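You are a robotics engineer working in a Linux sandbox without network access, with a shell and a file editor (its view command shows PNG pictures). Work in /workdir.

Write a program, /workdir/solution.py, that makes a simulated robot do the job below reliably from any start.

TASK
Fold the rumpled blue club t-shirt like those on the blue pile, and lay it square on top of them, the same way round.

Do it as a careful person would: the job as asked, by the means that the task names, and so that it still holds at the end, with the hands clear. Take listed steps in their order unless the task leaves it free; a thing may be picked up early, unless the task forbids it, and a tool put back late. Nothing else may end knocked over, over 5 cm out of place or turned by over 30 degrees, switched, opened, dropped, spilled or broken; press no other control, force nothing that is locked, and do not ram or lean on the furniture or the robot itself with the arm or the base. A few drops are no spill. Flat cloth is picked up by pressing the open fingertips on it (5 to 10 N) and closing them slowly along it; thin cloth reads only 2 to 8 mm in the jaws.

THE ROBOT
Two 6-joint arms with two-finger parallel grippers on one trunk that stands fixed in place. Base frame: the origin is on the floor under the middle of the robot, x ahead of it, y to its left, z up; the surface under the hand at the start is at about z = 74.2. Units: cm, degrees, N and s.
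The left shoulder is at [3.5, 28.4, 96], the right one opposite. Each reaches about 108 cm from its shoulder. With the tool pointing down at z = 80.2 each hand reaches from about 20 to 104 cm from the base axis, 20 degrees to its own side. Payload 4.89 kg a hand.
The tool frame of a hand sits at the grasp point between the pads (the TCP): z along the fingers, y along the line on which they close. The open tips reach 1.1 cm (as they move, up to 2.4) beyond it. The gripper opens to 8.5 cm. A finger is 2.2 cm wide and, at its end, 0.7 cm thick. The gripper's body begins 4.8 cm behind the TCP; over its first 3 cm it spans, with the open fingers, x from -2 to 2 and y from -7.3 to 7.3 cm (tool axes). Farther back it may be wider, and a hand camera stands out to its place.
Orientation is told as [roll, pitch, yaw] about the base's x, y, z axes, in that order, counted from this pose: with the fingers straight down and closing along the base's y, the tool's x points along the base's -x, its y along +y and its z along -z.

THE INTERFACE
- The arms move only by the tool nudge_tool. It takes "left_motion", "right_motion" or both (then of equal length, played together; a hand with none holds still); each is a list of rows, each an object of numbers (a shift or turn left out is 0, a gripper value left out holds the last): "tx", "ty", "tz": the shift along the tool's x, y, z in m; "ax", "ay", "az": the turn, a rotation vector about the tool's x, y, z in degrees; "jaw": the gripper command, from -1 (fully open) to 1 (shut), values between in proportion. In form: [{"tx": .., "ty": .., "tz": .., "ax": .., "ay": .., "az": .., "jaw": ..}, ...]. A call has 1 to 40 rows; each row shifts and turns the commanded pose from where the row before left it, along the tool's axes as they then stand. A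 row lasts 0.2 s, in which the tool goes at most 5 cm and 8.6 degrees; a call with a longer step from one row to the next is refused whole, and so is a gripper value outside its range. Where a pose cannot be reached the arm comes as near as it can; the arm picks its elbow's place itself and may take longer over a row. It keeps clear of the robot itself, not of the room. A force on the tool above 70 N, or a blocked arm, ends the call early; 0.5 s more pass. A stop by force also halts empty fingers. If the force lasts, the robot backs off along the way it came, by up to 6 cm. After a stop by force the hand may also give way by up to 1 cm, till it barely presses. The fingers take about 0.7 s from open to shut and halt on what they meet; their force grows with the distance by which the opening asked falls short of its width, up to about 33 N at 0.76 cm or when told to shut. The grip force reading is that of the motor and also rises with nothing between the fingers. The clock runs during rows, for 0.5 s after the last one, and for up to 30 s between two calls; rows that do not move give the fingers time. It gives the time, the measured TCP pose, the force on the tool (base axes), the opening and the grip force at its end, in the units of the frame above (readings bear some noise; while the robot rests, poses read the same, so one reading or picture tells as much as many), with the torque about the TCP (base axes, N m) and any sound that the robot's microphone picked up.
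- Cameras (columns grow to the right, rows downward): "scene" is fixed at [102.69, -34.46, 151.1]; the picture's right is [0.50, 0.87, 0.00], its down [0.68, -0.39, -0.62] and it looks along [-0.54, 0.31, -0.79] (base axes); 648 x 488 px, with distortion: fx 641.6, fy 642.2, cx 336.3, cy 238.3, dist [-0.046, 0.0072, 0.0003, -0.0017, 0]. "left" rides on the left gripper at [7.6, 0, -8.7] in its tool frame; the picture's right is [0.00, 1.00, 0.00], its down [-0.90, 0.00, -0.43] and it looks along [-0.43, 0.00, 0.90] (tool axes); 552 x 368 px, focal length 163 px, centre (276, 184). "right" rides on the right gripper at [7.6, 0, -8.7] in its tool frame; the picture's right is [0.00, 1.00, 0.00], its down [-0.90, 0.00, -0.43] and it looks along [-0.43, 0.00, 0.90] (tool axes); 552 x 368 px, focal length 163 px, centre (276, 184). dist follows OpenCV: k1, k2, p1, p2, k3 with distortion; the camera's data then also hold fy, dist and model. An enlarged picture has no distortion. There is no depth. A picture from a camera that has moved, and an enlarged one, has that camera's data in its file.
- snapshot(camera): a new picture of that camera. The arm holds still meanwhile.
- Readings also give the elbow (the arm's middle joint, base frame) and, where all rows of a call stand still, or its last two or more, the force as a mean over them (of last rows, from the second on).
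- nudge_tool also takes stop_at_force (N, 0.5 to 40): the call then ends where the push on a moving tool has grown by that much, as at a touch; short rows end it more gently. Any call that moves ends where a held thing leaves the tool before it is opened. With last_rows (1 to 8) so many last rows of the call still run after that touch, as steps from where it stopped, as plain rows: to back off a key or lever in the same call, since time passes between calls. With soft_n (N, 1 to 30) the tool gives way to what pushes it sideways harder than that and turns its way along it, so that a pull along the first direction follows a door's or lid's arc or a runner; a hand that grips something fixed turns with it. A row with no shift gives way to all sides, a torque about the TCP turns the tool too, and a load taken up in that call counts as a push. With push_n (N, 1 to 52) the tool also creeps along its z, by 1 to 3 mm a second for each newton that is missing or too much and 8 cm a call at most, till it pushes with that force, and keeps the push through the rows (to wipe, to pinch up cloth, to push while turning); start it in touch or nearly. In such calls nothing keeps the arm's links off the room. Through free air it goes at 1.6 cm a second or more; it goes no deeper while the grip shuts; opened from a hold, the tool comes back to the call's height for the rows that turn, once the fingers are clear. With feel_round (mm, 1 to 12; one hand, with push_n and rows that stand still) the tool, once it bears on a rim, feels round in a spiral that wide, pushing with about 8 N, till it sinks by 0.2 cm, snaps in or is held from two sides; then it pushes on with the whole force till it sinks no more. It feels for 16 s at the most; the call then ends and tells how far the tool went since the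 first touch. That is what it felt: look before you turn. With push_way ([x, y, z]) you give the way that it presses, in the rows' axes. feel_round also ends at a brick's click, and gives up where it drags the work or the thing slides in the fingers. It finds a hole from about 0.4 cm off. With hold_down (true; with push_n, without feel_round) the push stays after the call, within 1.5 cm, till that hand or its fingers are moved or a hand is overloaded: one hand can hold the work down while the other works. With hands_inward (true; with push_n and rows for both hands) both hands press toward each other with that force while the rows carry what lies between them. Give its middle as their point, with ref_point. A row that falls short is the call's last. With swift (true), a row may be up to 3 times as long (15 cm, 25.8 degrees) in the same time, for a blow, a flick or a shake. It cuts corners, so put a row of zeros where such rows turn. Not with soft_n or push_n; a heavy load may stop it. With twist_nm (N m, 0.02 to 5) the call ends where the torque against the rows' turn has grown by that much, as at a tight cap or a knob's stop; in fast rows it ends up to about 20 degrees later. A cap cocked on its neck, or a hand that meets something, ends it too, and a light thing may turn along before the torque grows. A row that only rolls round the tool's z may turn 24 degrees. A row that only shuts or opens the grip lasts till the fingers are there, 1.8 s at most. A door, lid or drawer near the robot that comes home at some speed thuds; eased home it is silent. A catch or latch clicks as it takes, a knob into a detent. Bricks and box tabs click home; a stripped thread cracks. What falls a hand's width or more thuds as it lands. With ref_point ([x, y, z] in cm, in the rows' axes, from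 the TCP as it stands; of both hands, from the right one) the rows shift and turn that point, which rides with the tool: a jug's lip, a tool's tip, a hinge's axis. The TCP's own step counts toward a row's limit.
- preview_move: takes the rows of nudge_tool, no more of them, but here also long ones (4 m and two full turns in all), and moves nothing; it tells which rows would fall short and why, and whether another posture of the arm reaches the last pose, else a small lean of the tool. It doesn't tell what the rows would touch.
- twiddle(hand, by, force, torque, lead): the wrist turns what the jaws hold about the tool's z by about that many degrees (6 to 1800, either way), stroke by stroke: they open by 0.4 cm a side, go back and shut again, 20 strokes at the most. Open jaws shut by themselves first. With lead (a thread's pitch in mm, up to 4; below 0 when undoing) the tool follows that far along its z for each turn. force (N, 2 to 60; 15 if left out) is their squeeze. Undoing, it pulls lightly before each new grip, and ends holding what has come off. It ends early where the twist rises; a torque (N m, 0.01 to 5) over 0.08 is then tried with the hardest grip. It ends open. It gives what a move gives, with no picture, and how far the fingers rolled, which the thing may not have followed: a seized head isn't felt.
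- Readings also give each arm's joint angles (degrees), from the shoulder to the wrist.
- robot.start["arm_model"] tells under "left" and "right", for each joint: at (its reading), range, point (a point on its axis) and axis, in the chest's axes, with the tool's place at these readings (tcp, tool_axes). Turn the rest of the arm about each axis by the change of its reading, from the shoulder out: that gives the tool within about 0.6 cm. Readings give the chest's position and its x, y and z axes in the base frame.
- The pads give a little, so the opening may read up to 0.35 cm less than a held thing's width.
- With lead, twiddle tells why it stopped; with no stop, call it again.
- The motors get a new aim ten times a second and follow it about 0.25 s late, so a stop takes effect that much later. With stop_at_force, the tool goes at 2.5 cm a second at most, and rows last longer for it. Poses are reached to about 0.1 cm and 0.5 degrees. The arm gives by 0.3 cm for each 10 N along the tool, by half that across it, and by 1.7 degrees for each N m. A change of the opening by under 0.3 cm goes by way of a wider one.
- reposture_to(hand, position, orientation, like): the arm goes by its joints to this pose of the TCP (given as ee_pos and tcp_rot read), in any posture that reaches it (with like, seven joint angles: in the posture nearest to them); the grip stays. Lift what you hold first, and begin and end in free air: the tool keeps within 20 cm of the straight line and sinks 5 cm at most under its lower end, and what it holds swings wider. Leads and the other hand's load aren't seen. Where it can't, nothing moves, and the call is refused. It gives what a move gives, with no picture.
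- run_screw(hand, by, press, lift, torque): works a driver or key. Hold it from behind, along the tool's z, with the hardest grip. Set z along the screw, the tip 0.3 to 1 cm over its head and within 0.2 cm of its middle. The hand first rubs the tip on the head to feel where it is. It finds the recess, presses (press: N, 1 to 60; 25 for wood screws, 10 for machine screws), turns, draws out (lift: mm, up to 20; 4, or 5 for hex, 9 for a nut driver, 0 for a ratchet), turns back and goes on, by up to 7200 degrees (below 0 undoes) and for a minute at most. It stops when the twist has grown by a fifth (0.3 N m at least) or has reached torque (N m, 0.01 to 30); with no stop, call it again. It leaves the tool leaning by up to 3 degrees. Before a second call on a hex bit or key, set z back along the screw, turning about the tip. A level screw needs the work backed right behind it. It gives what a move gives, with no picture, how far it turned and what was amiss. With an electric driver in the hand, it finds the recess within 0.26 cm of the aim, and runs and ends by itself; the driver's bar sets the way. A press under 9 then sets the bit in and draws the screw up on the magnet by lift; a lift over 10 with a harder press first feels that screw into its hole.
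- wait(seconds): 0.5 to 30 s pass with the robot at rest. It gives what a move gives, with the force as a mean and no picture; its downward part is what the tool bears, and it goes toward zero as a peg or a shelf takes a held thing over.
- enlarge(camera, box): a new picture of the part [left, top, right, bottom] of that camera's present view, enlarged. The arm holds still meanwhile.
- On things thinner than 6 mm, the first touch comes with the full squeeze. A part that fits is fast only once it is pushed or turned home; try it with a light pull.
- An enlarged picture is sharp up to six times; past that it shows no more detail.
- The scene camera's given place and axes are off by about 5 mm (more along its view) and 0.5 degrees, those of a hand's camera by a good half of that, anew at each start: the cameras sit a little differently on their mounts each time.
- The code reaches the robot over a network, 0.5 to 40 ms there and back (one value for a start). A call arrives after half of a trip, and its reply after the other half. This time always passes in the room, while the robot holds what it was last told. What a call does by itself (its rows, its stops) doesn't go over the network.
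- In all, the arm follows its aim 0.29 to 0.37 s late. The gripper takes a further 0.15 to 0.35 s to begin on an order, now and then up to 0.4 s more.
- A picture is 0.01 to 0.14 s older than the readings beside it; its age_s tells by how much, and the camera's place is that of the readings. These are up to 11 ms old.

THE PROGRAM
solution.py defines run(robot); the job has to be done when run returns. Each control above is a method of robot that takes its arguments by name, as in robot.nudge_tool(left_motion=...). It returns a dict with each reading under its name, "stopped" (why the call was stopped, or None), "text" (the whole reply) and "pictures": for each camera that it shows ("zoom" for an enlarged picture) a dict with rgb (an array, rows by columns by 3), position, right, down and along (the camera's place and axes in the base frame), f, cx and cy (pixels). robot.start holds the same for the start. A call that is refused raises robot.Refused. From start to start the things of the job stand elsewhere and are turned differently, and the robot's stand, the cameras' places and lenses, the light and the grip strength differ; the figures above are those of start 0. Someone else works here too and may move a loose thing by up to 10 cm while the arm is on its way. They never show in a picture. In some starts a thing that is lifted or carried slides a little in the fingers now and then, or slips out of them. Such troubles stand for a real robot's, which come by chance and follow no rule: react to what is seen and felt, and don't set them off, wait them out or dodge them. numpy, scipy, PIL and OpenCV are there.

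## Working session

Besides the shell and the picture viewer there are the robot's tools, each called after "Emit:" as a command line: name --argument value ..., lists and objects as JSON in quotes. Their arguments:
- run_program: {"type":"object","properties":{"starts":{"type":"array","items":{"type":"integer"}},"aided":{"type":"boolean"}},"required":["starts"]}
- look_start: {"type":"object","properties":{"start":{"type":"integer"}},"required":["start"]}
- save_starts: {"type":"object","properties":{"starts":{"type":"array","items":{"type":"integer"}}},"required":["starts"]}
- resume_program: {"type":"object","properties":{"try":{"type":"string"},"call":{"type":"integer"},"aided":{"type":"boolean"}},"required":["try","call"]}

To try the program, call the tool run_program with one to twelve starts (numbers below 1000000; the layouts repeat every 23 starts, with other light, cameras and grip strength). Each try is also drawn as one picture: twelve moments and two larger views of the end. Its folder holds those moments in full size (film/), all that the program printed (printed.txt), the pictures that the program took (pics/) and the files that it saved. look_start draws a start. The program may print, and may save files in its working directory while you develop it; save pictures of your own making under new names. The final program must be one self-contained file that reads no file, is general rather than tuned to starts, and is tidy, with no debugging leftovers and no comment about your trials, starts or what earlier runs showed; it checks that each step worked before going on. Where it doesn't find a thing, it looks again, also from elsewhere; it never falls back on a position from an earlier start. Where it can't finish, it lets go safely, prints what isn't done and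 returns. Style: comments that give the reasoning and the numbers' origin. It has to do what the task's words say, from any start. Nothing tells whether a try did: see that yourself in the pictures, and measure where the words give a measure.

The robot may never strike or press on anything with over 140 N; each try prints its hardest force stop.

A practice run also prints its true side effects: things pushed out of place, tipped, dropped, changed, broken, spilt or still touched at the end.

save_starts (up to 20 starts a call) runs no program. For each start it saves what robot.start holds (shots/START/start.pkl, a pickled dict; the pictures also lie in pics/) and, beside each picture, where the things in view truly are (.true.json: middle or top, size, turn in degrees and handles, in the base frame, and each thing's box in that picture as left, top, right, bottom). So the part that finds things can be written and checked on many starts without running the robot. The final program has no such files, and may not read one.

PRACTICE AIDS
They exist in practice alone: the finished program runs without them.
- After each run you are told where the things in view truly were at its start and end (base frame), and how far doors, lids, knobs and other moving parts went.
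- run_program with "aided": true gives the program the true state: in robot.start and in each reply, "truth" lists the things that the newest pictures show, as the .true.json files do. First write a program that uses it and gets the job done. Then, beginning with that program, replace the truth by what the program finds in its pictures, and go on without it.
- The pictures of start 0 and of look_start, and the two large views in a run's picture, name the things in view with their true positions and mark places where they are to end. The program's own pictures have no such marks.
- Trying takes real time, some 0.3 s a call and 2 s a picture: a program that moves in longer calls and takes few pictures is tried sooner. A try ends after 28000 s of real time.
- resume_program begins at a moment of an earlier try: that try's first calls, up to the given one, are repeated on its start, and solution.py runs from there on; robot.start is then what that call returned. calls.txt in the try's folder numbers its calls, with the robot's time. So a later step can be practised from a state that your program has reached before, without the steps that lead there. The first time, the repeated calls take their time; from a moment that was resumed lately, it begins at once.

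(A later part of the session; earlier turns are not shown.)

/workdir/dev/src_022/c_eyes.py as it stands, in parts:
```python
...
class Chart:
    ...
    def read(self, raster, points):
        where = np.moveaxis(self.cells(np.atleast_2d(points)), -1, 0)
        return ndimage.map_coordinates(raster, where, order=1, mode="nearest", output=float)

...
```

```bash
cd /workdir; cat src/d_shirt.py
```

```text
# ---------------------------------------------------------------- the shirt
# The pattern was measured in pictures of the shirt lying flat. Its origin is the shirt's middle,
# with x towards the collar and y across.

NECK, HEM, FLANK = 22.0, -22.0, 15.5
HALF = np.array([(20.5, 0), (20.9, 3), (NECK, 5.3), (18.2, 12.3), (12.5, 23), (3.8, 19.2),
                 (4.6, FLANK), (HEM, FLANK)])
PRINT = vec(6.0, 0)         # middle of the train and its lettering
PRINT_AREA = 98.0
PACK = vec(22.7, 18.6)      # length and width of the shirts on the pile
# How far from the middle line to crease: a little less than on the pile, because the soft
# creases roll outwards at the shoulders while the shirt is carried there.
CREASE = PACK[1] / 2 - 0.6
PACK_MIDDLE = vec(NECK - PACK[0] / 2, 0)


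def both_sides(half):
    return np.vstack([half, half[::-1] * [1, -1]])


class Shape(Chart):
    """A polygon with its distance field and evenly spaced points along its edge."""

    def __init__(self, polygon):
        super().__init__(polygon.min(0) - 15, polygon.max(0) + 15, 4)
        self.mask = self.fill(polygon)
        self.field = self.outside(self.mask)
        self.edge = self.outline(self.mask)[::5]

    def distance(self, points):
        return self.read(self.field, points)


PATTERN = Shape(both_sides(HALF))
PACKED = Shape(both_sides(np.vstack([HALF[:3], (19.8, PACK[1] / 2), (NECK - PACK[0], PACK[1] / 2)])))


def with_print(view, blue):
    """The cloth with its print filled in, and the print alone. The print's widest part is
    5 cm across; pale bays that open to the outside are table, not print."""
    light = view.pale | view.yellow
    pad = 4 * view.scale
    closed = morph(np.pad(blue, pad), cv2.MORPH_CLOSE, 2.8 * view.scale)[pad:-pad, pad:-pad]
    closed = ndimage.binary_fill_holes(closed)
    table = light & ~morph(closed, cv2.MORPH_DILATE, view.scale)
    table = ndimage.binary_dilation(table, np.ones((3, 3)), 3 * view.scale, light)
    marks = light & closed & ~table
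    return ndimage.binary_fill_holes(morph(blue | marks, cv2.MORPH_CLOSE, 1)), marks


class Cloth:
    """One patch of blue cloth in a view; it may go on where the view is `hidden`."""

    def __init__(self, view, mask, marks, hidden):
        self.view, self.mask, self.marks = view, mask, marks & mask
        self.points = view.points()[mask]
        self.area = mask.sum() / view.scale ** 2
        self.print_area = self.marks.sum() / view.scale ** 2
        self.edge = view.outline(mask)[::int(0.8 * view.scale)]
        self.field = view.outside(mask)
        self.lenient_field = view.outside(mask | morph(hidden, cv2.MORPH_DILATE, view.scale))
        self.true_edge = self.edge[view.read(self.lenient_field, self.edge) > -0.4]

    def distance(self, points):
        return self.view.read(self.field, points)

    def missing(self, points):
        """How far these points are from any place where the cloth may be."""
        return np.maximum(self.view.read(self.lenient_field, points), 0)

    def print_middle(self):
        return self.view.points()[self.marks].mean(0)

    def prints(self):
        """The middle of each print, for two shirts that touch make one patch."""
        view = self.view
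        groups = view.patches(morph(self.marks, cv2.MORPH_DILATE, 2 * view.scale), PRINT_AREA)
        return [view.points()[group & self.marks].mean(0) for group in groups]

    def near(self, point, radius):
        return self.points[length(self.points - point) < radius]

    def tips(self):
        """Corners that stick out, as (corner, place to pinch it, sharpness). The sharpness is
        0 on a straight edge and 0.5 at a right angle; taken close up, it tells a true corner
        of the shirt from a rounded lobe of the heap."""
        found = []
        for corner in hull(self.edge):
            share = [len(self.near(corner, r)) / (np.pi * (r * self.view.scale) ** 2)
                     for r in (2, 2.8, 5)]
            found.append((corner, self.near(corner, 3.2).mean(0), 1 - 2 * np.mean(share)))
        tips = []
        for tip in sorted(found, key=lambda tip: -tip[2]):
            if all(length(tip[0] - other[0]) > 5 for other in tips):
                tips.append(tip)
        return tips

    def seams(self):
        """How strongly each place looks like the edge of an upper layer: a thin dark line."""
        plain = morph(self.mask & self.view.blue, cv2.MORPH_ERODE, 0.7 * self.view.scale)
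        shade = self.view.shade
        dip = cv2.morphologyEx(shade, cv2.MORPH_BLACKHAT, disc(0.9 * self.view.scale))
        return np.where(plain, dip - np.median(dip[plain]), 0)


def cloths(view, hidden=None):
    """The patches of blue cloth in the view that could be a shirt, largest first."""
    hidden = np.zeros(view.shape, bool) if hidden is None else hidden
    mask, marks = with_print(view, view.blue & ~hidden)
    mask = morph(mask, cv2.MORPH_OPEN, 0.4 * view.scale)
    return [Cloth(view, patch, marks, hidden) for patch in view.patches(mask, 120)]


class Pose2:
    """Where the pattern lies on the table."""

    def __init__(self, angle, middle):
        self.angle, self.middle = angle, np.asarray(middle, float)

    def place(self, points):
        return self.middle + turned(np.asarray(points, float), self.angle)

    def pattern(self, points):
        return turned(points - self.middle, -self.angle)


def settle(residuals, guess, scale=1.0):
    """Least squares that takes little notice of crumpled corners."""
    return optimize.least_squares(residuals, guess, loss="cauchy", f_scale=scale, max_nfev=25,
                                  xtol=1e-3, ftol=1e-3)


def misfit(residuals):
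    return float(np.sqrt(np.mean(np.minimum(np.abs(residuals), 4) ** 2)))


def fit_pack(cloth, anchor):
    """The pose of a folded shirt with its print here, and how far its outline is off, in cm."""
    edge = cloth.true_edge[length(cloth.true_edge - anchor) < 21]

    def residuals(p):
        pose = Pose2(p[0], p[1:])
        return np.r_[PACKED.distance(pose.pattern(edge)), cloth.missing(pose.place(PACKED.edge))]

    guesses = [vec(a, *(anchor - turned(PRINT, a))) for a in range(0, 360, 10)]
    best = settle(residuals, min(guesses, key=lambda p: misfit(residuals(p))))
    # Other cloth may lie against one side, so the worst third does not count.
    return Pose2(best.x[0], best.x[1:]), np.percentile(np.abs(best.fun), 67)


class Fold(Pose2):
    """The pattern with one straight fold. Its middle lies by the pose; whatever is more than
    `offset` out in the direction `way` is folded over or under as a flap."""

    def __init__(self, p):
        super().__init__(p[0], p[1:3])
        self.way, self.offset = heading(p[3]), p[4]
        self.misfit, self.face_up, self.flap_on_top = np.inf, None, None

    def beyond(self, points):
        return points @ self.way - self.offset

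    def mirrored(self, points):
        return points - 2 * self.beyond(points)[..., None] * self.way

    def folded(self, points):
        points = np.asarray(points, float)
        return np.where(self.beyond(points)[..., None] > 0, self.mirrored(points), points)

    def where(self, points):
        return self.place(self.folded(points))

    def distance(self, points):
        points = self.pattern(points)
        layers = np.minimum(PATTERN.distance(points), PATTERN.distance(self.mirrored(points)))
        return np.maximum(layers, self.beyond(points))

    def clearance(self, points):
        """How far these points of the pattern lie from the other layer; below 0 they overlap."""
        return PATTERN.distance(self.mirrored(np.atleast_2d(points)))

    def overlap(self, point):
        """0 where this point of the pattern lies alone, 1 on the other layer, 2 beneath it. At
        the fold's end both layers are the same spot."""
        if abs(self.beyond(point)) < 4 or self.clearance(point)[0] > 1:
            return 0
        return 1 if (self.beyond(point) > 0) == self.flap_on_top else 2


class FoldLibrary:
    """Coarse silhouettes of all single folds, each with its fold along the raster's first row."""

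    def __init__(self):
        self.cells = grid(np.arange(0.5, 48), np.arange(-29.5, 30))     # depth, along
        self.lines = [(a, c) for a in range(0, 360, 5)
                      for c in np.arange(0.5, (both_sides(HALF) @ heading(a)).max() + 1, 1.5)]
        self.masks = np.zeros((len(self.lines), len(self.cells)), np.uint8)
        for mask, (angle, offset) in zip(self.masks, self.lines):
            for sign in (-1, 1):
                points = turned(self.cells * [sign, 1] + [offset, 0], angle)
                cells = np.clip(np.rint(PATTERN.cells(points)).astype(int), 0,
                                np.array(PATTERN.shape) - 1)
                mask |= PATTERN.mask[cells[:, 0], cells[:, 1]]

    def guesses(self, cloth, count):
        """The best matches, trying each long straight side of the patch as the fold."""
        outline = cv2.approxPolyDP(np.float32(hull(cloth.edge)), 1.2, True)[:, 0].astype(float)
        sides = sorted(zip(outline, np.roll(outline, -1, 0)), key=lambda s: -length(s[1] - s[0]))
        centre, masks, found = cloth.points.mean(0), np.float32(self.masks), []
        for start, end in sides[:5]:
            out = unit(across(end - start))
            out *= np.sign(out @ (start - centre))
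            foot = centre + out * np.percentile((cloth.points - centre) @ out, 99.5)
            feet = foot + np.arange(-10, 11)[:, None] * across(out)
            spread = turned(self.cells * [-1, 1], bearing(out))
            seen = np.float32(cloth.distance(feet[:, None] + spread) < 0)
            shared = masks @ seen.T
            match = shared / (masks.sum(1)[:, None] + cloth.area - shared)
            for k in np.argsort(-match.max(1))[:40]:
                angle, offset = self.lines[k]
                middle = feet[np.argmax(match[k])] - offset * out
                found.append((match[k].max(), vec(bearing(out) - angle, *middle, angle, offset)))
        chosen = []
        for _, p in sorted(found, key=lambda f: -f[0]):
            if all(abs(wrap(p[0] - q[0])) > 12 or length(p[1:3] - q[1:3]) > 4
                   or abs(wrap(p[3] - q[3])) > 20 for q in chosen):
                chosen.append(p)
        return chosen[:count]


def fit_fold(cloth, library):
    """The singly folded patterns that match the patch, best first."""
    def residuals(p):
        fold = Fold(p)
        return np.r_[fold.distance(cloth.true_edge), cloth.missing(fold.where(PATTERN.edge))]

    folds = []
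    for guess in library.guesses(cloth, 8):
        result = settle(residuals, guess)
        fold = Fold(result.x)
        fold.misfit = misfit(result.fun)
        judge_layers(fold, cloth)
        folds.append(fold)
    return sorted(folds, key=lambda fold: fold.misfit + fold.doubt)


def judge_layers(fold, cloth):
    """Decide from the print and from the layers' edges which layer is on top and which shows
    its front; `doubt` tells how badly even the best reading agrees with the print."""
    view = cloth.view
    ink = PRINT + grid(np.arange(-5, 5.5), np.arange(-5.5, 6))
    near_print = morph(cloth.marks, cv2.MORPH_DILATE, 1.2 * view.scale)
    seen = view.read(near_print, fold.where(ink)) > 0.5
    stray = 0.0
    if cloth.print_area:
        marks = view.points()[cloth.marks][::5]
        stray = cloth.print_area * np.mean(length(marks[:, None] - fold.where(ink)).min(1) > 2.5)
    seams = ndimage.maximum_filter(cloth.seams(), 2 * view.scale)
    inner = PATTERN.edge[(fold.clearance(PATTERN.edge) < -2)
                         & (cloth.distance(fold.where(PATTERN.edge)) < -1.5)]
    lines = []
    for flap in (False, True):
        points = inner[(fold.beyond(inner) > 0) == flap]
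        lines.append(np.sum(np.clip(view.read(seams, fold.where(points)), 0, 0.3) - 0.15)
                     if len(points) else 0.0)
    on_flap, bare = fold.beyond(ink) > 0, fold.clearance(ink) > 0
    readings = []
    for face_up, flap_on_top in itertools.product((False, True), repeat=2):
        shown = (on_flap != face_up) & ((on_flap == flap_on_top) | bare)
        wrong = np.sum(shown != seen) + stray
        readings.append((wrong - 3 * lines[flap_on_top], wrong, face_up, flap_on_top))
    _, wrong, fold.face_up, fold.flap_on_top = min(readings)
    fold.doubt = max(wrong - 20, 0) / 80


class Spread:
    """The shirt spread out, with either side open or tucked under. Its body may be pushed up and
    turned against its chest, since a pleat tends to form between the armpits. `creases` gives,
    for each tucked side (1 or -1), the crease's distance from the middle line at collar and hem."""

    HINGE = vec(4, 0)

    def __init__(self, p, sides, face_up=True):
        self.p, self.bend, self.pleat, self.face_up = p, p[3], p[4], face_up
        self.chest = Pose2(p[0], p[1:3])
        self.body = Pose2(p[0] + p[3], self.chest.place(self.HINGE + p[4:6])
                          - turned(self.HINGE, p[0] + p[3]))
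        self.creases = {side: p[6 + 2 * k:8 + 2 * k] for k, side in enumerate(sides)}
        self.angle = p[0] + p[3] / 2

    def place(self, points):
        points = np.asarray(points, float)
        return np.where(points[..., :1] > self.HINGE[0] - 0.5,
                        self.chest.place(points), self.body.place(points))

    where = place

    def overlap(self, point):
        return 2 * (abs(point[1]) > self.crease(np.sign(point[1]), point[0]))

    def crease(self, side, x):
        at_collar, at_hem = self.creases.get(side, (40, 40))
        return at_hem + (at_collar - at_hem) * (x - HEM) / (NECK - HEM)

    def width(self, x):
        return self.crease(1, x) + self.crease(-1, x)

    def axis(self):
        """With both sides tucked: the pose of the line that runs midway between the creases."""
        hem, neck = (self.place([x, self.crease(1, x) - self.width(x) / 2]) for x in (HEM, NECK))
        return Pose2(bearing(neck - hem), (neck + hem) / 2)

    def distance(self, points):
        parts = []
        for pose, sign in ((self.chest, 1), (self.body, -1)):
            within = pose.pattern(points)
            x, y = within.T
            parts.append(np.max([PATTERN.distance(within), sign * (self.HINGE[0] - x) - 1,
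                                 y - self.crease(1, x), -y - self.crease(-1, x)], 0))
        return np.minimum(*parts)

    def outline(self):
        x, y = PATTERN.edge.T
        return self.place(np.c_[x, np.clip(y, -self.crease(-1, x), self.crease(1, x))])

    def errors(self, cloth):
        return np.r_[self.distance(cloth.true_edge), cloth.missing(self.outline())]

    def misfit(self, cloth, around=None):
        """How far the outlines differ, in cm: all over, or within 9 cm of a point."""
        errors = self.errors(cloth)
        if around is not None:
            errors = errors[length(np.vstack([cloth.true_edge, self.outline()]) - around) < 9]
        return misfit(errors) if len(errors) else np.inf


def fit_spread(cloth, sides):
    """The spread shirt with these sides tucked that matches the patch best, or None. Without
    a print to be seen it is taken to lie open on its face."""
    face_up = cloth.print_area > 0.3 * PRINT_AREA
    if not face_up and (sides or cloth.area < 950):
        return None
    mark = PRINT if face_up else PATTERN.points()[PATTERN.mask].mean(0)
    anchor = cloth.print_middle() if face_up else cloth.points.mean(0)

    def residuals(p):
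        spread = Spread(p, sides)
        along, aside = (spread.chest.pattern(anchor) - PRINT) * face_up
        # Each crease stiffens the shirt. Repeats weigh a residual without making it an outlier.
        limpness = (15, 6, 1)[len(sides)]
        strain = [spread.bend / limpness, spread.pleat / 6, min(spread.pleat, 0), p[5] / 2]
        return np.r_[spread.errors(cloth), [along] * 3, [aside] * 10, strain * 4]

    def guess(angle, pleat):
        middle = anchor - turned(mark + [0 if face_up else pleat / 2, 0], angle)
        return vec(angle, *middle, 0, pleat, 0, *[CREASE] * 2 * len(sides))

    guesses = sorted((guess(*g) for g in grid(np.arange(0, 360, 8), [0, 5])),
                     key=lambda p: misfit(residuals(p)))
    best = min((settle(residuals, p) for p in guesses[:3 if face_up else 6]), key=lambda r: r.cost)
    return Spread(best.x, sides, face_up)


def follow_strip(cloth, strip, shift):
    """The strip after it has been drawn by about this much. One end may now lie unseen on the
    pile, so its shape is taken to be as before."""
    def moved(change):
        return Spread(np.r_[strip.p[:3] + change, strip.p[3:]], (1, -1))

    # The pinch gathers some cloth and the release brushes it on, so it may have come farther.
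    fits = [settle(lambda change: moved(change).errors(cloth), vec(0, *shift + more * unit(shift)))
            for more in (0, 2, 4)]
    return moved(min(fits, key=lambda fit: fit.cost).x)
```

```bash
cd /workdir; cat src/f_holds.py; cat dev/all.py dev/ends.py dev/final.py dev/pre.py dev/steps.sh; ls runs
```

```text
# ---------------------------------------------------------------- where to hold
# Costs are on one scale throughout: 1 is a slant of 20 degrees, 10 is hardly worth trying.

CARRY_REACH = 103.0         # from the first joint's axis, with the tool slanted outwards
LEAST_REACH = 34.0
# The cost of jaws that close along the hands' line, not across it. It matters most when the strip
# is halved: jaws 30 degrees askew shear its halves 2 cm against each other.
LOOSE, STRICT, STRICTEST = 1.5, 5.0, 25.0


def askew_cost(degrees, strictness):
    return strictness * (np.abs((degrees + 90) % 180 - 90) / 90) ** 1.5


def pinch_poses(bench, arm, point, line, strictness):
    """Poses that pinch at the point, and their costs. The tool slants only across the jaws,
    so that both fingertips bear."""
    turn, lean = grid(np.arange(-180, 180, 15), np.arange(-40, 41, 5)).T
    yaw = bearing(line) + turn
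    way, slant = heading(yaw), np.radians(lean)[:, None]
    # A slanted fingertip, 2.2 cm wide, touches with its trailing edge.
    place = point + way * 0.7 * np.tanh(4 * slant)
    height = arm.ground(point) + 1.1 * np.abs(np.sin(slant))
    poses = arm.unwound(np.c_[place, height, yaw, way * lean[:, None]])
    fingers = np.array([place + side * 3.7 * across(way) for side in (1, -1)])
    costs = (askew_cost(turn, strictness) + (lean / 20) ** 2
             + 4 * np.clip(bench.trespass(fingers).max(0) - bench.trespass(point), 0, 2))
    good = arm.fits(poses) & arm.fits(raised(poses, 2))
    return poses[good], costs[good]


def choose_grips(bench, points, strictness, end, turn, span=None):
    """Pinch poses by hand (or None) for these points by hand, and their cost. The wrists must
    allow the cloth to be set down with the hands' middle at `end`, after this turn."""
    line = points["left"] - points["right"] if len(points) == 2 else vec(0, 0)
    spoke = turned(unit(line), turn) * (span or length(line)) / 2
    options = {}
    for hand, point in points.items():
        arm = bench.rig.arms[hand]
        poses, costs = pinch_poses(bench, arm, point, line, strictness)
        down = np.tile(arm.rough((end + arm.side * spoke)[None], TABLE + 6), (len(poses), 1))
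        roll = poses[:, 3] + turn - down[:, 3]
        down[:, 3] += roll
        if len(poses):
            costs = costs + (roll / 150) ** 4 + 4 * ~arm.fits(down) + 4 * (np.abs(roll) > 155)
        options[hand] = poses, costs
    return bench.rig.best_pair(options)


# Points of the pattern to pinch, about 2 cm within its edges.
CUFF, CORNER = vec(9.8, 20.0), vec(-20.2, 13.7)
HALFWAY = NECK - PACK[0]                    # where the pile's shirts are folded across
# A tucked flap swings until its weight hangs beneath the pinch, so the strip is lifted this far
# within its creases.
INSET = 4.8
# How deep the cloth hangs: from one corner, two opposite ones, a flank and a crease line.
CONE, DIAGONAL, FROM_FLANK, FROM_CREASE = 46.0, 31.0, 38.0, 31.0
ENDS_SPAN = 48.0
# The way of the hands that tuck the second side, as (inwards, up): high enough for the 14 cm
# of flap to hang, and back to where they began, which pulls the cloth flat again.
ARC = [(4, 6), (9, 11), (13, 13), (7, 7.8), (3, 3.8), (-0.5, 1.2)]


def flank_hold(side):
    return np.array([CUFF, CORNER]) * [1, side]


def crease_hold(side):
    return np.array([(17.6, CREASE), (HEM + 2, CREASE)]) * [1, side]


def end_hold(end):
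    return np.array([(17.6 if end > 0 else HEM + 2, side * (CREASE - 2.5)) for side in (1, -1)])


def hanging(left, right):
    """For the shirt held at these two points of the pattern: a function that gives other
    points as (how far below the hands' line, how far towards the left hand), and the `sense`
    of the lays that leave it face up."""
    middle, line = (left + right) / 2, unit(left - right)
    hang = lambda points: np.stack([np.abs((points - middle) @ across(line)),
                                    (points - middle) @ line], -1)
    return hang, np.sign(across(line) @ -middle)


class Lays:
    """Ways to trail a hanging cloth onto the table: where the hands' middle ends, in which
    direction they move, and what that costs. With `sense` 1 the left hand is on the left of
    that direction. Cloth is given as (how far behind the hands, how far towards the left one)."""

    def __init__(self, ends, ways, sense, costs):
        self.ends, self.ways, self.sense, self.costs = ends, ways, sense, costs
        self.lines = sense * across(ways)

    def place(self, points):
        points = np.atleast_2d(points)
        return (self.ends[..., None, :] - points[:, :1] * self.ways[..., None, :]
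                + points[:, 1:] * self.lines[..., None, :])

    def some(self, which):
        return Lays(self.ends[which], self.ways[which], self.sense, self.costs[which])

    def charged(self, cost):
        """With a further cost, and without those that are then far dearer than the best."""
        costs = self.costs + cost(self)
        return Lays(self.ends, self.ways, self.sense, costs).some(costs < costs.min() + 25)

    def best_by_direction(self):
        order = np.argsort(self.costs)
        return self.some(order[np.unique(bearing(self.ways[order]).round(), return_index=True)[1]])

    def before(self, back):
        """Where the hands' middle is this far from the end. Before the table's front edge the
        cloth hangs free, so they need go no farther."""
        return np.maximum(self.ends - back * self.ways, [-RIM - 2, -np.inf])

    def stations(self, depth, turn, span):
        """Forward as fast as down, so that the cloth neither piles up nor slides, and a few
        centimetres farther to pull it straight."""
        descent = [(depth + 5, depth + 7), (depth + 4, depth + 2), (8, 6), (0, 1.2)]
        if self.ways[0] > 0:        # the way bends where the hands pass the front edge
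            back = (self.ends[0] + RIM + 2) / self.ways[0]
            if 10 < back < depth + 2:
                descent.insert(2, (back, back - 2))
        return [(self.before(back), TABLE + height, turn, span) for back, height in descent]


class Planner:
    """Where to lay the shirt down so that both hands can do all the steps that follow. The
    shoulders are 84 cm apart and the mat lies off to one side, so such places are scarce."""

    def __init__(self, bench):
        self.bench, self.rig = bench, bench.rig
        self.left = bearing(self.rig.turn[:, 1])

    def turn(self, start, end):
        """From one direction of the hands' line to another, without crossing the arms."""
        return wrap(bearing(end) - self.left) - wrap(bearing(start) - self.left)

    def turn_cost(self, start, end):
        turn = np.abs(self.turn(start, end))
        return turn / 90 + np.maximum(turn - 100, 0) / 5

    def reach(self, hand, points, z):
        """Mild when the arm is stretched, steep when the points are too far or too near."""
        arm = self.rig.arms[hand]
        far = arm.stretch(points, z)
        return ((np.maximum(far - 93, 0) / 10) ** 2 + np.maximum(far - CARRY_REACH, 0) ** 2
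                + np.maximum(LEAST_REACH - arm.distance(points), 0) ** 2)

    def both_reach(self, points):
        """The same for each pair of points on the table, the first with the left hand."""
        return sum(self.reach(hand, points[:, k], TABLE) for k, hand in enumerate(HANDS))

    def crowding(self, left, right, z):
        """For the arms' being close; slanting the tools apart wins about 5 cm."""
        poses = [self.rig.arms[h].rough(points, z) for h, points in zip(HANDS, (left, right))]
        crossed = np.abs(wrap(bearing(left - right) - self.left))
        return ((np.maximum(APART - self.rig.gap(*poses), 0) / 2) ** 2
                + (np.maximum(crossed - 90, 0) / 8) ** 2)

    def pinch(self, hand, points, lines, strictness):
        """An estimate of the cost that pinch_poses finds. The upright tool reaches 89 cm, and
        each degree of outward slant adds 0.42 cm."""
        arm = self.rig.arms[hand]
        askew = np.arange(0, 91, 15)[:, None]
        off = np.abs(wrap(2 * (bearing(points - arm.root[:2]) - bearing(lines)))) / 2
        gain = 0.42 * np.cos(np.radians(np.maximum(off - askew, 0))) + 0.01
        lean = np.maximum(arm.distance(points) - 89, 0) / gain
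        costs = askew_cost(askew, strictness) + (lean / 20) ** 2 + np.maximum(lean - 33, 0) ** 2 / 8
        return (costs.min(0) + np.maximum(LEAST_REACH - arm.distance(points), 0) ** 2
                + np.maximum(2 - points[:, 0], 0) ** 2)

    def pair(self, points, strictness):
        """For pinching each pair of points, the first with the left hand."""
        left, right = points[:, 0], points[:, 1]
        costs = sum(self.pinch(h, p, left - right, strictness) for h, p in zip(HANDS, (left, right)))
        likely = costs < 30
        if likely.any():
            costs[likely] += self.crowding(left[likely], right[likely], TABLE)
        return costs

    def spill(self, points):
        """For cloth outside the free room, or so near the pile that it may land on it. A little
        may hang over the front edge."""
        overhang = np.maximum(-RIM - points[..., 0], 0)
        trespass = self.bench.trespass(np.maximum(points, [0, -np.inf]))
        close = np.clip(4 - self.bench.off_pile(points).min(-1), 0, 4)
        return (np.mean(4 * trespass ** 2 + 0.25 * overhang ** 2, -1) + trespass.max(-1) ** 2
                + 0.2 * close ** 2)

    def lays(self, hands, sense, outline, depth, later):
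        """The best lay in each direction, for hands that hold the cloth at these places."""
        options = grid(np.arange(0, 56, 1.5), np.arange(-54, 20, 1.5), np.arange(0, 360, 10))
        lays = Lays(options[:, :2], heading(options[:, 2]), sense, np.zeros(len(options)))
        at = lambda lays, hand, back: lays.before(back) + hands[hand] * lays.lines
        for hand in hands:
            lays = lays.charged(lambda lays: (
                self.reach(hand, at(lays, hand, 0), TABLE) + self.bench.trespass(at(lays, hand, 0)) ** 2
                + 0.3 * self.bench.hemmed_in(at(lays, hand, 0)) ** 2
                + 0.1 * self.reach(hand, at(lays, hand, depth), TABLE + depth)))
        if len(hands) == 2:     # the fold between them, which the release brushes 1.5 cm on
            outline = np.vstack([outline, grid([-1.5], np.linspace(*hands.values(), 11)[1:-1])])
        lays = lays.charged(lambda lays: self.spill(lays.place(outline)))
        if len(hands) == 2:
            for back, weight in ((0, 1), (depth / 2, 0.5), (depth, 0.25)):
                lays = lays.charged(lambda lays: weight * self.crowding(
                    at(lays, "left", back), at(lays, "right", back), TABLE + back))
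        return lays.charged(later).best_by_direction()

    def then(self, points, strictness, lays):
        """For pinching these pairs of points and going on to the best of those lays."""
        lines = (points[:, 0] - points[:, 1])[:, None]
        return self.pair(points, strictness) + np.min(lays.costs + self.turn_cost(lines, lays.lines), 1)

    @functools.cache
    def close_pinch(self, x, y, angle):
        """For the grips that halve a strip, with the hands' middle and line given. The hands are
        so close together then that no estimate will do."""
        pile, spoke = self.bench.pile, (CREASE - INSET) * heading(angle)
        turn = self.turn(spoke, across(heading(pile.angle)))
        points = dict(left=vec(x, y) + spoke, right=vec(x, y) - spoke)
        return choose_grips(self.bench, points, STRICTEST, pile.place([HALFWAY, 0]), turn)[1]

    def halving(self, place, so_far, shift=0):
        """The costs so far, with those for lifting the strip by its middle and turning it to the
        pile. `place` tells where points of the pattern lie, and the strip is first drawn `shift`
        towards its collar. Only the promising places are worked out."""
        points = place(np.array([(HALFWAY + shift, side * (CREASE - INSET + 1)) for side in (1, -1)]))
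        lines = points[:, 0] - points[:, 1]
        costs = (so_far + np.sum(np.maximum(5 - self.bench.off_pile(points), 0) ** 2, 1)
                 + self.turn_cost(lines, across(heading(self.bench.pile.angle))))
        least = costs + self.both_reach(points)
        totals = least + 40
        for k in np.argsort(least):
            if least[k] > min(totals.min() + 4, 45):
                break
            # The strip may lie a little to either side. A coarse grid lets results be reused.
            middles = 2 * np.round((points[k].mean(0) + np.outer([-1, 1], unit(lines[k]))) / 2)
            angle = 5 * round(bearing(lines[k]) / 5)
            grips = np.mean([min(self.close_pinch(*middle, angle), 40) for middle in middles])
            totals[k] = costs[k] + grips - 2        # even the best of these grips cost 3.4
        return totals

    def finishing(self, place, so_far):
        """The same by (shift, order of the hands) for first drawing the strip lengthwise by one
        end, if need be over the pile, and by None for halving it where it lies."""
        costs = {None: self.halving(place, so_far)}
        for end, order in itertools.product((1, -1), repeat=2):
            hold = end_hold(end)[::order]
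            first = so_far + 6 + self.pair(place(hold), LOOSE)
            for shift in end * np.arange(8, 21, 3) if first.min() < costs[None].min() else ():
                ends = place(hold + [shift, 0])
                stray = np.minimum(self.bench.trespass(ends), np.maximum(self.bench.off_pile(ends), 0))
                costs[shift, order] = self.halving(
                    place, first + self.both_reach(ends) + np.sum(stray ** 2, 1), shift)
        return costs

    @functools.cache
    def crease_lays(self, side, order):
        """For the shirt held by a crease line: the other side is tucked next, and then the
        strip is halved. With `order` 1 the left hand has the collar's end."""
        held = crease_hold(side)[::order]
        hang, sense = hanging(*held)

        def later(lays):
            place = lambda points: lays.place(hang(points))
            other, top = place(crease_hold(-side)), place(crease_hold(-side) + [0, side * 12])
            costs = np.min([self.pair(other[:, ::k], STRICT) + 0.3 * self.both_reach(top[:, ::k])
                            for k in (1, -1)], 0)
            # The strip comes to lie about 1.5 cm farther on, since the release brushes it.
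            strip = lambda points: place(points) + 1.5 * lays.ways[:, None]
            return np.min(list(self.finishing(strip, lays.costs + costs).values()), 0) - lays.costs

        return self.pair_lays(held, sense, FROM_CREASE, later)

    def creasing(self, place):
        """For taking either crease line of a face-up shirt, and all that follows."""
        return np.min([self.then(place(crease_hold(s)[::k]), STRICT, self.crease_lays(s, k))
                       for s, k in itertools.product((1, -1), repeat=2)], 0)

    @functools.cache
    def flank_lays(self, side, order, face_up):
        """For the shirt held by a flank. Face up, a crease line is taken next; face down, a
        flank once more."""
        held = flank_hold(side)[::order]
        hang, sense = hanging(*held)

        def later(lays):
            place = lambda points: lays.place(hang(points))
            if face_up:
                return self.creasing(place)
            return np.min([10 + self.then(place(flank_hold(s)[::k]), LOOSE, self.flank_lays(s, k, True))
                           for s, k in itertools.product((1, -1), repeat=2)], 0)

        return self.pair_lays(held, sense if face_up else -sense, FROM_FLANK, later)

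    def pair_lays(self, held, sense, depth, later):
        span = length(held[0] - held[1])
        return self.lays(dict(left=span / 2, right=-span / 2), sense,
                         hanging(*held)[0](PATTERN.edge[::5]), depth, later)

    @functools.cache
    def ends_lays(self, sense):
        """For the shirt held by two opposite corners. One of them and a corner that hangs
        down are taken next."""
        half = ENDS_SPAN / 2
        outline = np.array([(depth, side * (half + 1 - depth / 4))
                            for depth in range(0, 33, 8) for side in (-1, 1)])
        holds = [np.array([(1, half), (26, 5)]), np.array([(26, -5), (1, -half)])]

        def later(lays):
            costs = np.minimum([self.pair(lays.place(hold), LOOSE) for hold in holds], 15)
            return 0.5 * (costs.min(0) + costs.mean(0))

        return self.lays(dict(left=half, right=-half), sense, outline, DIAGONAL, later)

    @functools.cache
    def cone_lays(self, hand):
        """For the shirt held by one corner: a cone about 22 cm wide, whose ends are taken next."""
        cone = np.array([(depth, side * (2 + depth / 5))
                         for depth in range(0, 49, 8) for side in (-1, 1)])

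        def later(lays):
            holds = [lays.place([(1, 0), (CONE - 1, side)]) for side in (-7, 7)]
            costs = np.min([sum(self.pair(hold[:, ::k], LOOSE) / 2 for hold in holds)
                            + self.turn_cost(k * lays.ways, heading(self.left)) for k in (1, -1)], 0)
            # Should it slip from that one hand, it is to fall on the table.
            nearest = np.minimum(lays.ends, lays.ends - (CONE + 5) * lays.ways)[:, 0]
            return costs + np.maximum(6 - nearest, 0)

        return self.lays({hand: 0}, 1, cone, CONE, later)
# all.py RUN W COLS starts : every state picture of these starts
import sys, glob, numpy as np, cv2
run, W, C = sys.argv[1], int(sys.argv[2]), int(sys.argv[3]); rows=[]
for s in sys.argv[4:]:
    s,_,rng=s.partition(':'); lo,hi=(map(int,rng.split('-')) if rng else (0,999))
    d=f'runs/{run}_start{s}'; fs=sorted(glob.glob(d+'/s[0-9]*.png')); vs=sorted(glob.glob(d+'/v[0-9]*.png'))
    if vs and (not fs or vs[-1][-6:]>fs[-1][-6:]): fs.append(vs[-1])
    st={}; nx={}; n=0
    for l in open(d+'/log.txt'):
        w=l.split()
        if l.startswith('STATE'): n=int(w[1]); st[n]=' '.join(w[4:]).replace('[ ','[').replace('  ',' ')
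        if l.startswith('STEP'): nx[n]=nx.get(n,'')+' '+w[1]
        if 'push_n' in l: nx[n]=nx.get(n,'')+' '+','.join(x[2:] for x in w if x.startswith('w0'))
        if l.startswith('MISHAP'): nx[n]=nx.get(n,'')+'!'
    r=[]
    for f in fs:
        n=int(f[-6:-4])
        if not lo<=n<=hi: continue
        im=cv2.imread(f); k=min(W/im.shape[1], W*0.85/im.shape[0]); im=cv2.resize(im,None,fx=k,fy=k,interpolation=cv2.INTER_AREA)
        im=np.pad(im,((0,int(W*.85)+2-im.shape[0]),(0,W+2-im.shape[1]),(0,0)))
        t=st.get(n,''); K=W//6
        for y,lab in ((12,f'{s}/{n}'+nx.get(n,'')),(im.shape[0]-16,t[:K]),(im.shape[0]-5,t[K:])):
            cv2.putText(im,lab,(2,y),0,0.35,(0,0,0),3);cv2.putText(im,lab,(2,y),0,0.35,(255,255,255),1)
        r.append(im)
    rows+=r
while len(rows)%C: rows.append(rows[0]*0)
cv2.imwrite('dev/m.png',np.vstack([np.hstack(rows[i:i+C]) for i in range(0,len(rows),C)]))
# ends.py RUN starts : crop round the pile in the film's last frame
import sys, glob, numpy as np, cv2
tiles=[]
for s in sys.argv[2:]:
    d=f'/workdir/runs/{sys.argv[1]}_start{s}'; im=cv2.imread(sorted(glob.glob(d+'/film/*.png'))[-1]); f=np.float32(cv2.GaussianBlur(im,(0,0),1))+2
    m=np.uint8((np.log(f[...,0]/f[...,1])>.35)&(np.log(f[...,0]/f[...,2])>.6)&(f[...,1]<110))
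    m=cv2.morphologyEx(m,cv2.MORPH_CLOSE,np.ones((9,9)))
    n,l,st,c=cv2.connectedComponentsWithStats(m); k=1+np.argmax(st[1:,4]); x,y,w,h=st[k,:4]; r=int(max(w,h*1.3)*.62); cx,cy=x+w//2,y+h//2
    t=cv2.getRectSubPix(im,(2*r,int(1.5*r)),(float(cx),float(cy))); t=cv2.resize(np.uint8(255*(t/255.)**.75),(440,330),interpolation=cv2.INTER_CUBIC)
    cv2.putText(t,s,(4,16),0,.55,(0,0,255),2); tiles.append(t)
while len(tiles)%4: tiles.append(tiles[0]*0)
cv2.imwrite('/workdir/dev/m.png',np.vstack([np.hstack(tiles[i:i+4]) for i in range(0,len(tiles),4)]))
# final.py RUN starts : the last view of the pile, in the pile's frame, with the pile's outline and measures
import sys; sys.path.insert(0,'/workdir/dev')
from off import *
import glob, re
tiles=[]
for s in sys.argv[2:]:
    d=f'/workdir/runs/{sys.argv[1]}_start{s}'; n=0; sq=None
    for l in open(d+'/log.txt'):
        w=l.split()
        if l.startswith('view'): n=int(w[1])
        if l.startswith('pile') and w[1]!='None': m=re.match(r'pile \[(.*), (.*)\] (\S+)',l); P=list(map(float,m.groups()))
        if l.startswith('STATE'): st=l
        if l.startswith('SQUARE'): sq=(n,P,st,l)
    if not sq: continue
    n,P,st,l=sq; v=pickle.load(open(f'{d}/v{n:02d}.pkl','rb')); pile=S.Pose2(P[2],np.array(P[:2])-S.turned(S.PACK_MIDDLE,P[2]))
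    view=S.View(v['camera'],v['low'],v['high'],v['z'],8); c=S.cloths(view)[0]; q=pile.pattern(c.points)-S.PACK_MIDDLE
    wid=[np.ptp(q[abs(q[:,0]-x)<.5,1]) for x in (-9,-4,1,6)]
    cr=[np.array(eval(re.sub(r'\s+',',',x.strip().replace('[ ','[').replace(' ]',']')))) for x in re.findall(r'\[.*?\]',st)]
    print(s,'x',q[:,0].min().round(1),q[:,0].max().round(1),'y',q[:,1].min().round(1),q[:,1].max().round(1),'widths',np.round(wid,1),'strip collar,hem',sum(cr).round(1),'print',(pile.pattern(c.print_middle())-S.PRINT).round(1),round(c.print_area))
    im=np.ascontiguousarray(np.uint8(255*(view.rgb[::-1,::-1,::-1]/255.)**.75)); px=lambda p: np.int32(np.array(view.shape)[::-1]-1-view.cells(p)[:,::-1])
    for p in px(pile.place(S.PACKED.edge)): cv2.circle(im,tuple(p),1,(0,255,255),-1)
    cv2.putText(im,s,(4,16),0,.55,(0,0,255),2); tiles.append(cv2.resize(im,(300,330)))
while len(tiles)%6: tiles.append(tiles[0]*0)
cv2.imwrite('/workdir/dev/m.png',np.vstack([np.hstack(tiles[i:i+6]) for i in range(0,len(tiles),6)]))
# pre.py RUN starts : the strip before the stack step (with the pinches) beside the final pack, both collar up
import sys; sys.path.insert(0,'/workdir/dev')
from off import *
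import glob, re
tiles=[]
def upright(v,pose,x0,x1,y,sc=7):
    X,Y=np.meshgrid(np.arange(x1,x0,-1/sc),np.arange(y,-y,-1/sc),indexing='ij'); P=pose.place(np.stack([X,Y],-1))
    px=np.float32(S.project(v['camera'],S.at_height(P,v['z']))-.5); im=cv2.remap(v['camera']['rgb'],px,None,cv2.INTER_CUBIC)[...,::-1]
    f=lambda p:tuple(np.int32((np.array([x1,y])-pose.pattern(np.array(p)))*sc)[::-1].tolist())
    return np.ascontiguousarray(np.uint8(np.clip(300*(im/255.)**.8,0,255))),f
for s in sys.argv[2:]:
    d=f'/workdir/runs/{sys.argv[1]}_start{s}'; n=0; sq=None
    for l in open(d+'/log.txt'):
        w=l.split()
        if l.startswith('view'): n=int(w[1])
        if l.startswith('pile') and w[1]!='None': m=re.match(r'pile \[(.*), (.*)\] (\S+)',l); P=list(map(float,m.groups()))
        if l.startswith('STATE'): sn=int(w[1])
        if l.startswith('STEP stack'): G=[eval(x) for x in re.findall(r'\[.*?\]',l)]; before=sn
        if l.startswith('SQUARE'): sq=(n,P,before,G)
    if not sq: continue
    n,P,b,G=sq; G=np.array(G); v=pickle.load(open(f'{d}/v{b:02d}.pkl','rb'))
    pose=S.Pose2(S.bearing(G[0,:2]-G[1,:2])-90,G[:,:2].mean(0)); a,f=upright(v,pose,-25,26,13)
    for g in G:
        for k in (1,-1):
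            p=g[:2]+k*2.5*S.across(S.heading(g[3])); t=1.1*S.heading(g[3]); cv2.line(a,f(p-t),f(p+t),(0,0,255),2)
    v=pickle.load(open(f'{d}/v{n:02d}.pkl','rb')); pile=S.Pose2(P[2],np.array(P[:2])-S.turned(S.PACK_MIDDLE,P[2]))
    c,f=upright(v,pile,-4,26,15,9)
    for p in pile.place(S.PACKED.edge): cv2.circle(c,f(p),1,(0,255,255),-1)
    c=np.pad(c,((0,len(a)-len(c)),(0,0),(0,0))); cv2.putText(c,s,(4,300),0,.7,(0,0,255),2); tiles.append(np.hstack([a,c]))
while len(tiles)%4: tiles.append(tiles[0]*0)
cv2.imwrite('/workdir/dev/m.png',np.vstack([np.hstack(tiles[i:i+4]) for i in range(0,len(tiles),4)]))
#!/bin/bash
for d in $(ls -d runs/$1_start* | sort -V); do echo -n "${d#*start}: "; grep -E "^(STEP|MISHAP)" $d/log.txt | awk '{if($1=="STEP")printf "%s ",$2; else printf "[%s] ",substr($0,8,45)}'; cat $d/printed.txt | head -2 | cut -c1-80 | tr '\n' ' '; echo; done
002_start1
004_start0
005_start10
005_start11
005_start18
005_start7
006_start10
006_start16
006_start18
006_start30
006_start33
006_start39
006_start41
006_start53
006_start62
006_start64
006_start7
006_start76
007_start10
007_start11
007_start16
007_start18
007_start30
007_start33
007_start34
007_start39
007_start41
007_start53
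007_start56
007_start7
008_start0
008_start1
008_start10
008_start13
008_start14
008_start19
008_start2
008_start3
008_start4
008_start5
008_start7
008_start9
009_start0
009_start1
009_start10
009_start11
009_start12
009_start14
009_start18
009_start19
009_start23
009_start3
009_start5
009_start7
010_start0
010_start13
011_start12
012_start0
012_start1
012_start10
012_start13
012_start14
012_start19
012_start2
012_start3
012_start4
012_start5
012_start7
012_start9
013_start19
014_start19
015_start19
016_start102
016_start46
016_start47
016_start48
016_start49
016_start50
016_start51
016_start55
016_start58
016_start59
016_start60
016_start99
017_start99
018_start122
018_start29
018_start31
018_start38
018_start40
018_start42
018_start43
018_start44
018_start45
018_start57
018_start85
018_start87
019_start85
020_start101
020_start105
020_start52
020_start63
020_start68
020_start69
020_start70
020_start71
020_start72
020_start73
020_start74
020_start83
021_start207
021_start208
021_start209
021_start210
021_start211
021_start212
021_start213
021_start214
021_start215
021_start216
021_start217
021_start218
022_start219
022_start220
022_start221
022_start222
022_start223
022_start224
022_start225
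022_start226
022_start227
022_start228
022_start229
022_start232
fake_start0
fake_start1
fake_start10
fake_start11
fake_start12
fake_start13
fake_start14
fake_start15
fake_start16
fake_start17
fake_start18
fake_start19
fake_start2
fake_start20
fake_start21
fake_start22
fake_start23
fake_start24
fake_start25
fake_start26
fake_start27
fake_start28
fake_start29
fake_start3
fake_start30
fake_start31
fake_start32
fake_start33
fake_start35
fake_start36
fake_start37
fake_start38
fake_start4
fake_start40
fake_start42
fake_start44
fake_start45
fake_start48
fake_start5
fake_start50
fake_start51
fake_start57
fake_start6
fake_start7
fake_start8
fake_start80
fake_start83
fake_start9
```

```bash
cd /workdir; bash dev/steps.sh 021; bash dev/steps.sh 022; python3 dev/all.py 022 230 8 222:0-70
```

```text
207: corner ends flank flank crease tuck corner ends corner ends flank crease tuck stack 
208: corner ends flank flank [nothing in the left hand] corner ends flank crease flank crease tuck stack 
209: corner ends flank corner ends flank crease tuck draw stack 
210: corner ends flank crease tuck stack 
211: corner ends flank flank flank corner ends corner ends flank crease tuck draw stack 
212: corner ends flank flank crease tuck stack 
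213: corner ends corner ends flank corner ends flank crease tuck draw stack 
214: corner ends flank flank crease tuck stack 
215: corner ends flank crease tuck stack 
216: corner ends corner ends flank crease tuck stack 
217: corner ends flank crease flank crease flank crease flank corner ends corner ends flank crease flank crease flank crease flank corner ends corner ends flank crease tuck stack 
218: corner ends flank crease tuck stack 
219: corner ends flank flank crease tuck stack 
220: corner ends flank flank crease tuck stack 
221: corner ends flank crease tuck stack 
222: corner ends corner ends corner ends corner ends corner ends flank crease crease tuck stack unstack corner ends flank corner ends flank crease crease crease tuck corner ends flank flank flank flank corner ends flank crease flank flank crease tuck crease tuck corner ends flank crease flank flank crease flank corner ends flank crease tuck corner ends flank crease flank flank crease tuck draw stack 
223: corner ends flank [nothing in the left hand] corner ends [nothing in the right hand] ends flank corner ends flank corner ends flank crease tuck stack 
224: corner ends flank corner ends corner ends flank corner ends corner corner ends flank crease flank flank corner ends flank crease flank flank crease crease crease tuck stack 
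225: corner ends flank flank crease tuck stack 
226: corner ends flank crease tuck stack 
227: corner ends flank flank crease tuck stack 
228: corner ends flank crease tuck stack 
229: corner ends flank crease flank crease tuck draw stack unstack corner [fell short] unstack corner ends flank crease tuck draw stack 
232: corner ends flank flank corner ends corner ends flank crease tuck draw stack unstack corner ends flank crease crease tuck draw stack 
```

View /workdir/dev/m.png

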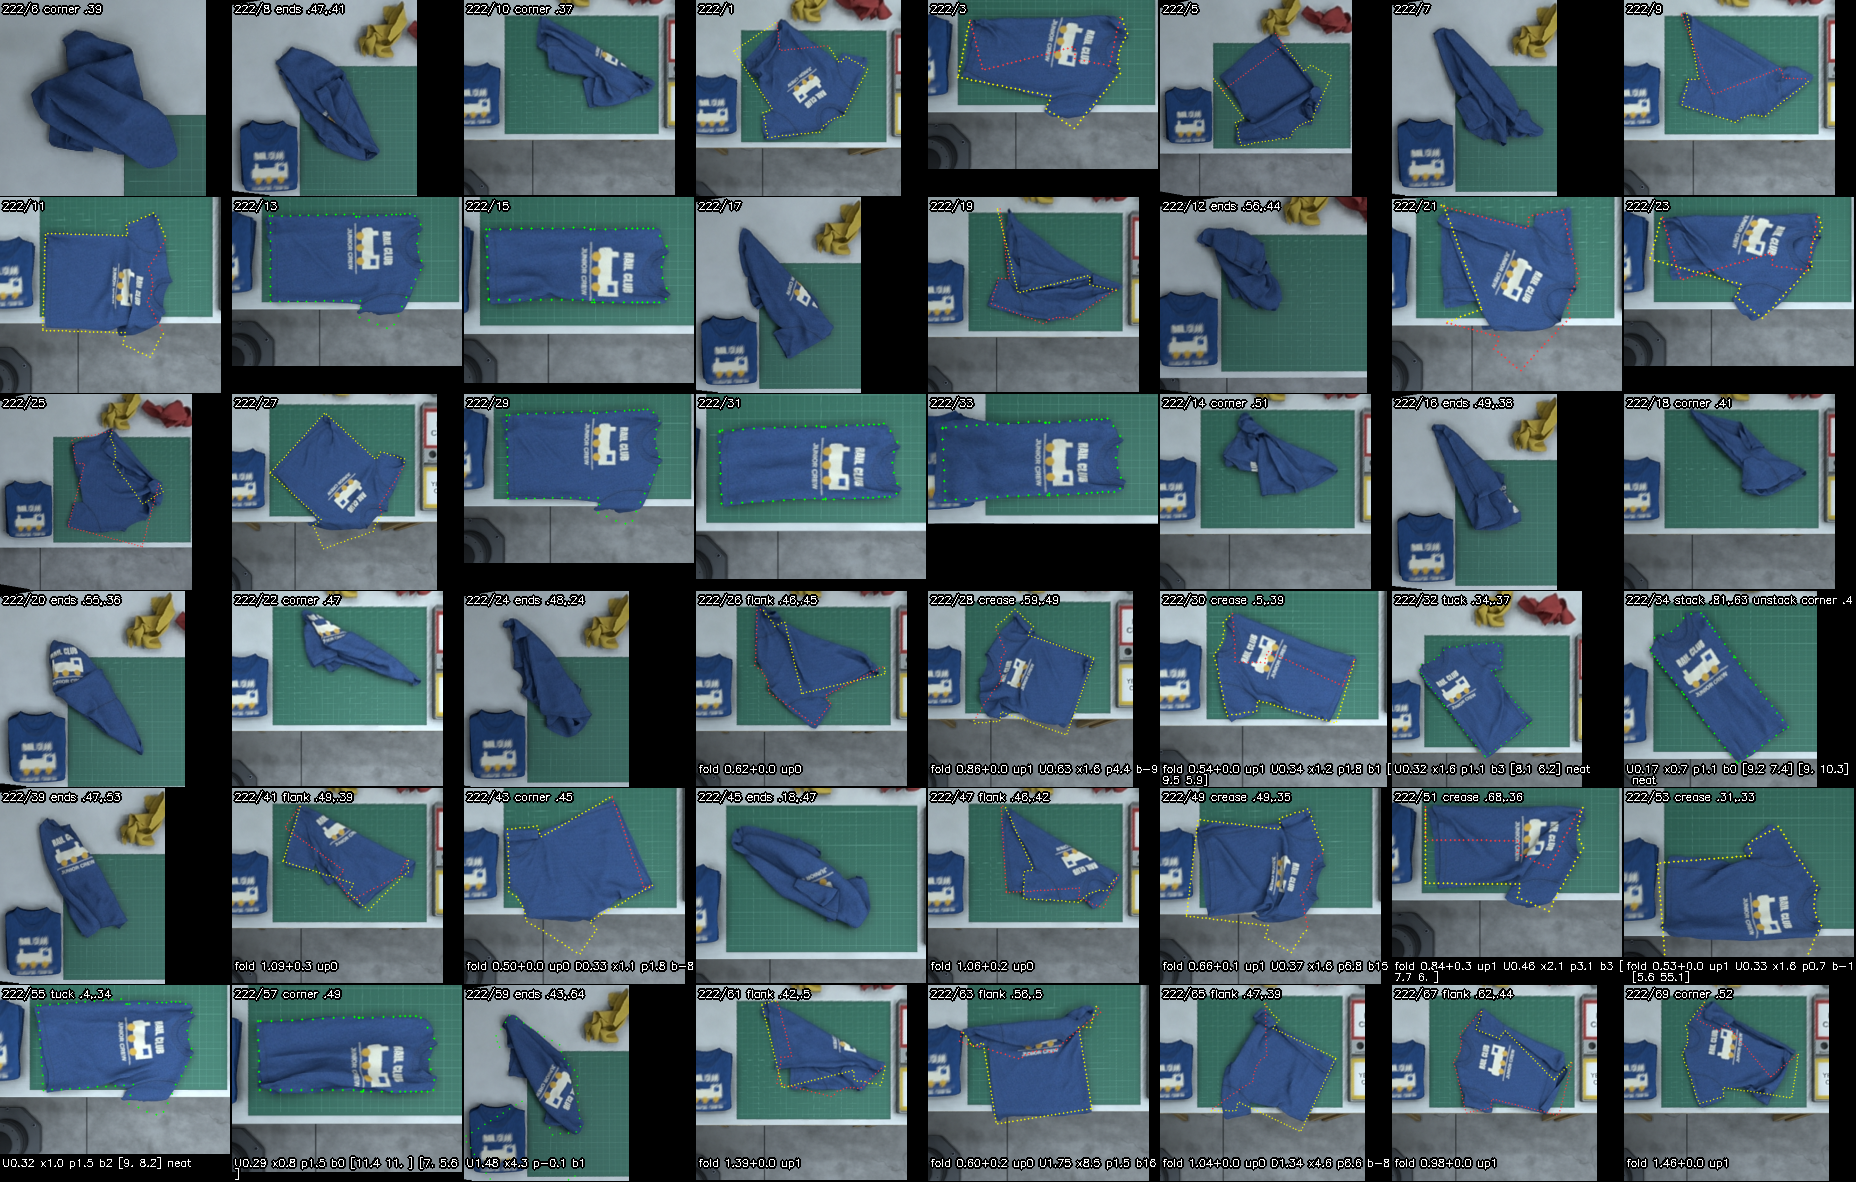

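```bash
cd /workdir; python3 - <<'E'
import re
p='dev/all.py'; t=open(p).read()
t=t.replace("fs=sorted(glob.glob(d+'/s[0-9]*.png')); vs=sorted(glob.glob(d+'/v[0-9]*.png'))","num=lambda f:int(f.rsplit('/',1)[1][1:-4]); fs=sorted(glob.glob(d+'/s[0-9]*.png'),key=num); vs=sorted(glob.glob(d+'/v[0-9]*.png'),key=num)")
t=t.replace("vs[-1][-6:]>fs[-1][-6:]","num(vs[-1])>num(fs[-1])").replace("n=int(f[-6:-4])","n=num(f)")
open(p,'w').write(t)
E
python3 dev/all.py 022 270 7 222:70-140
```

```text
(no output)
```

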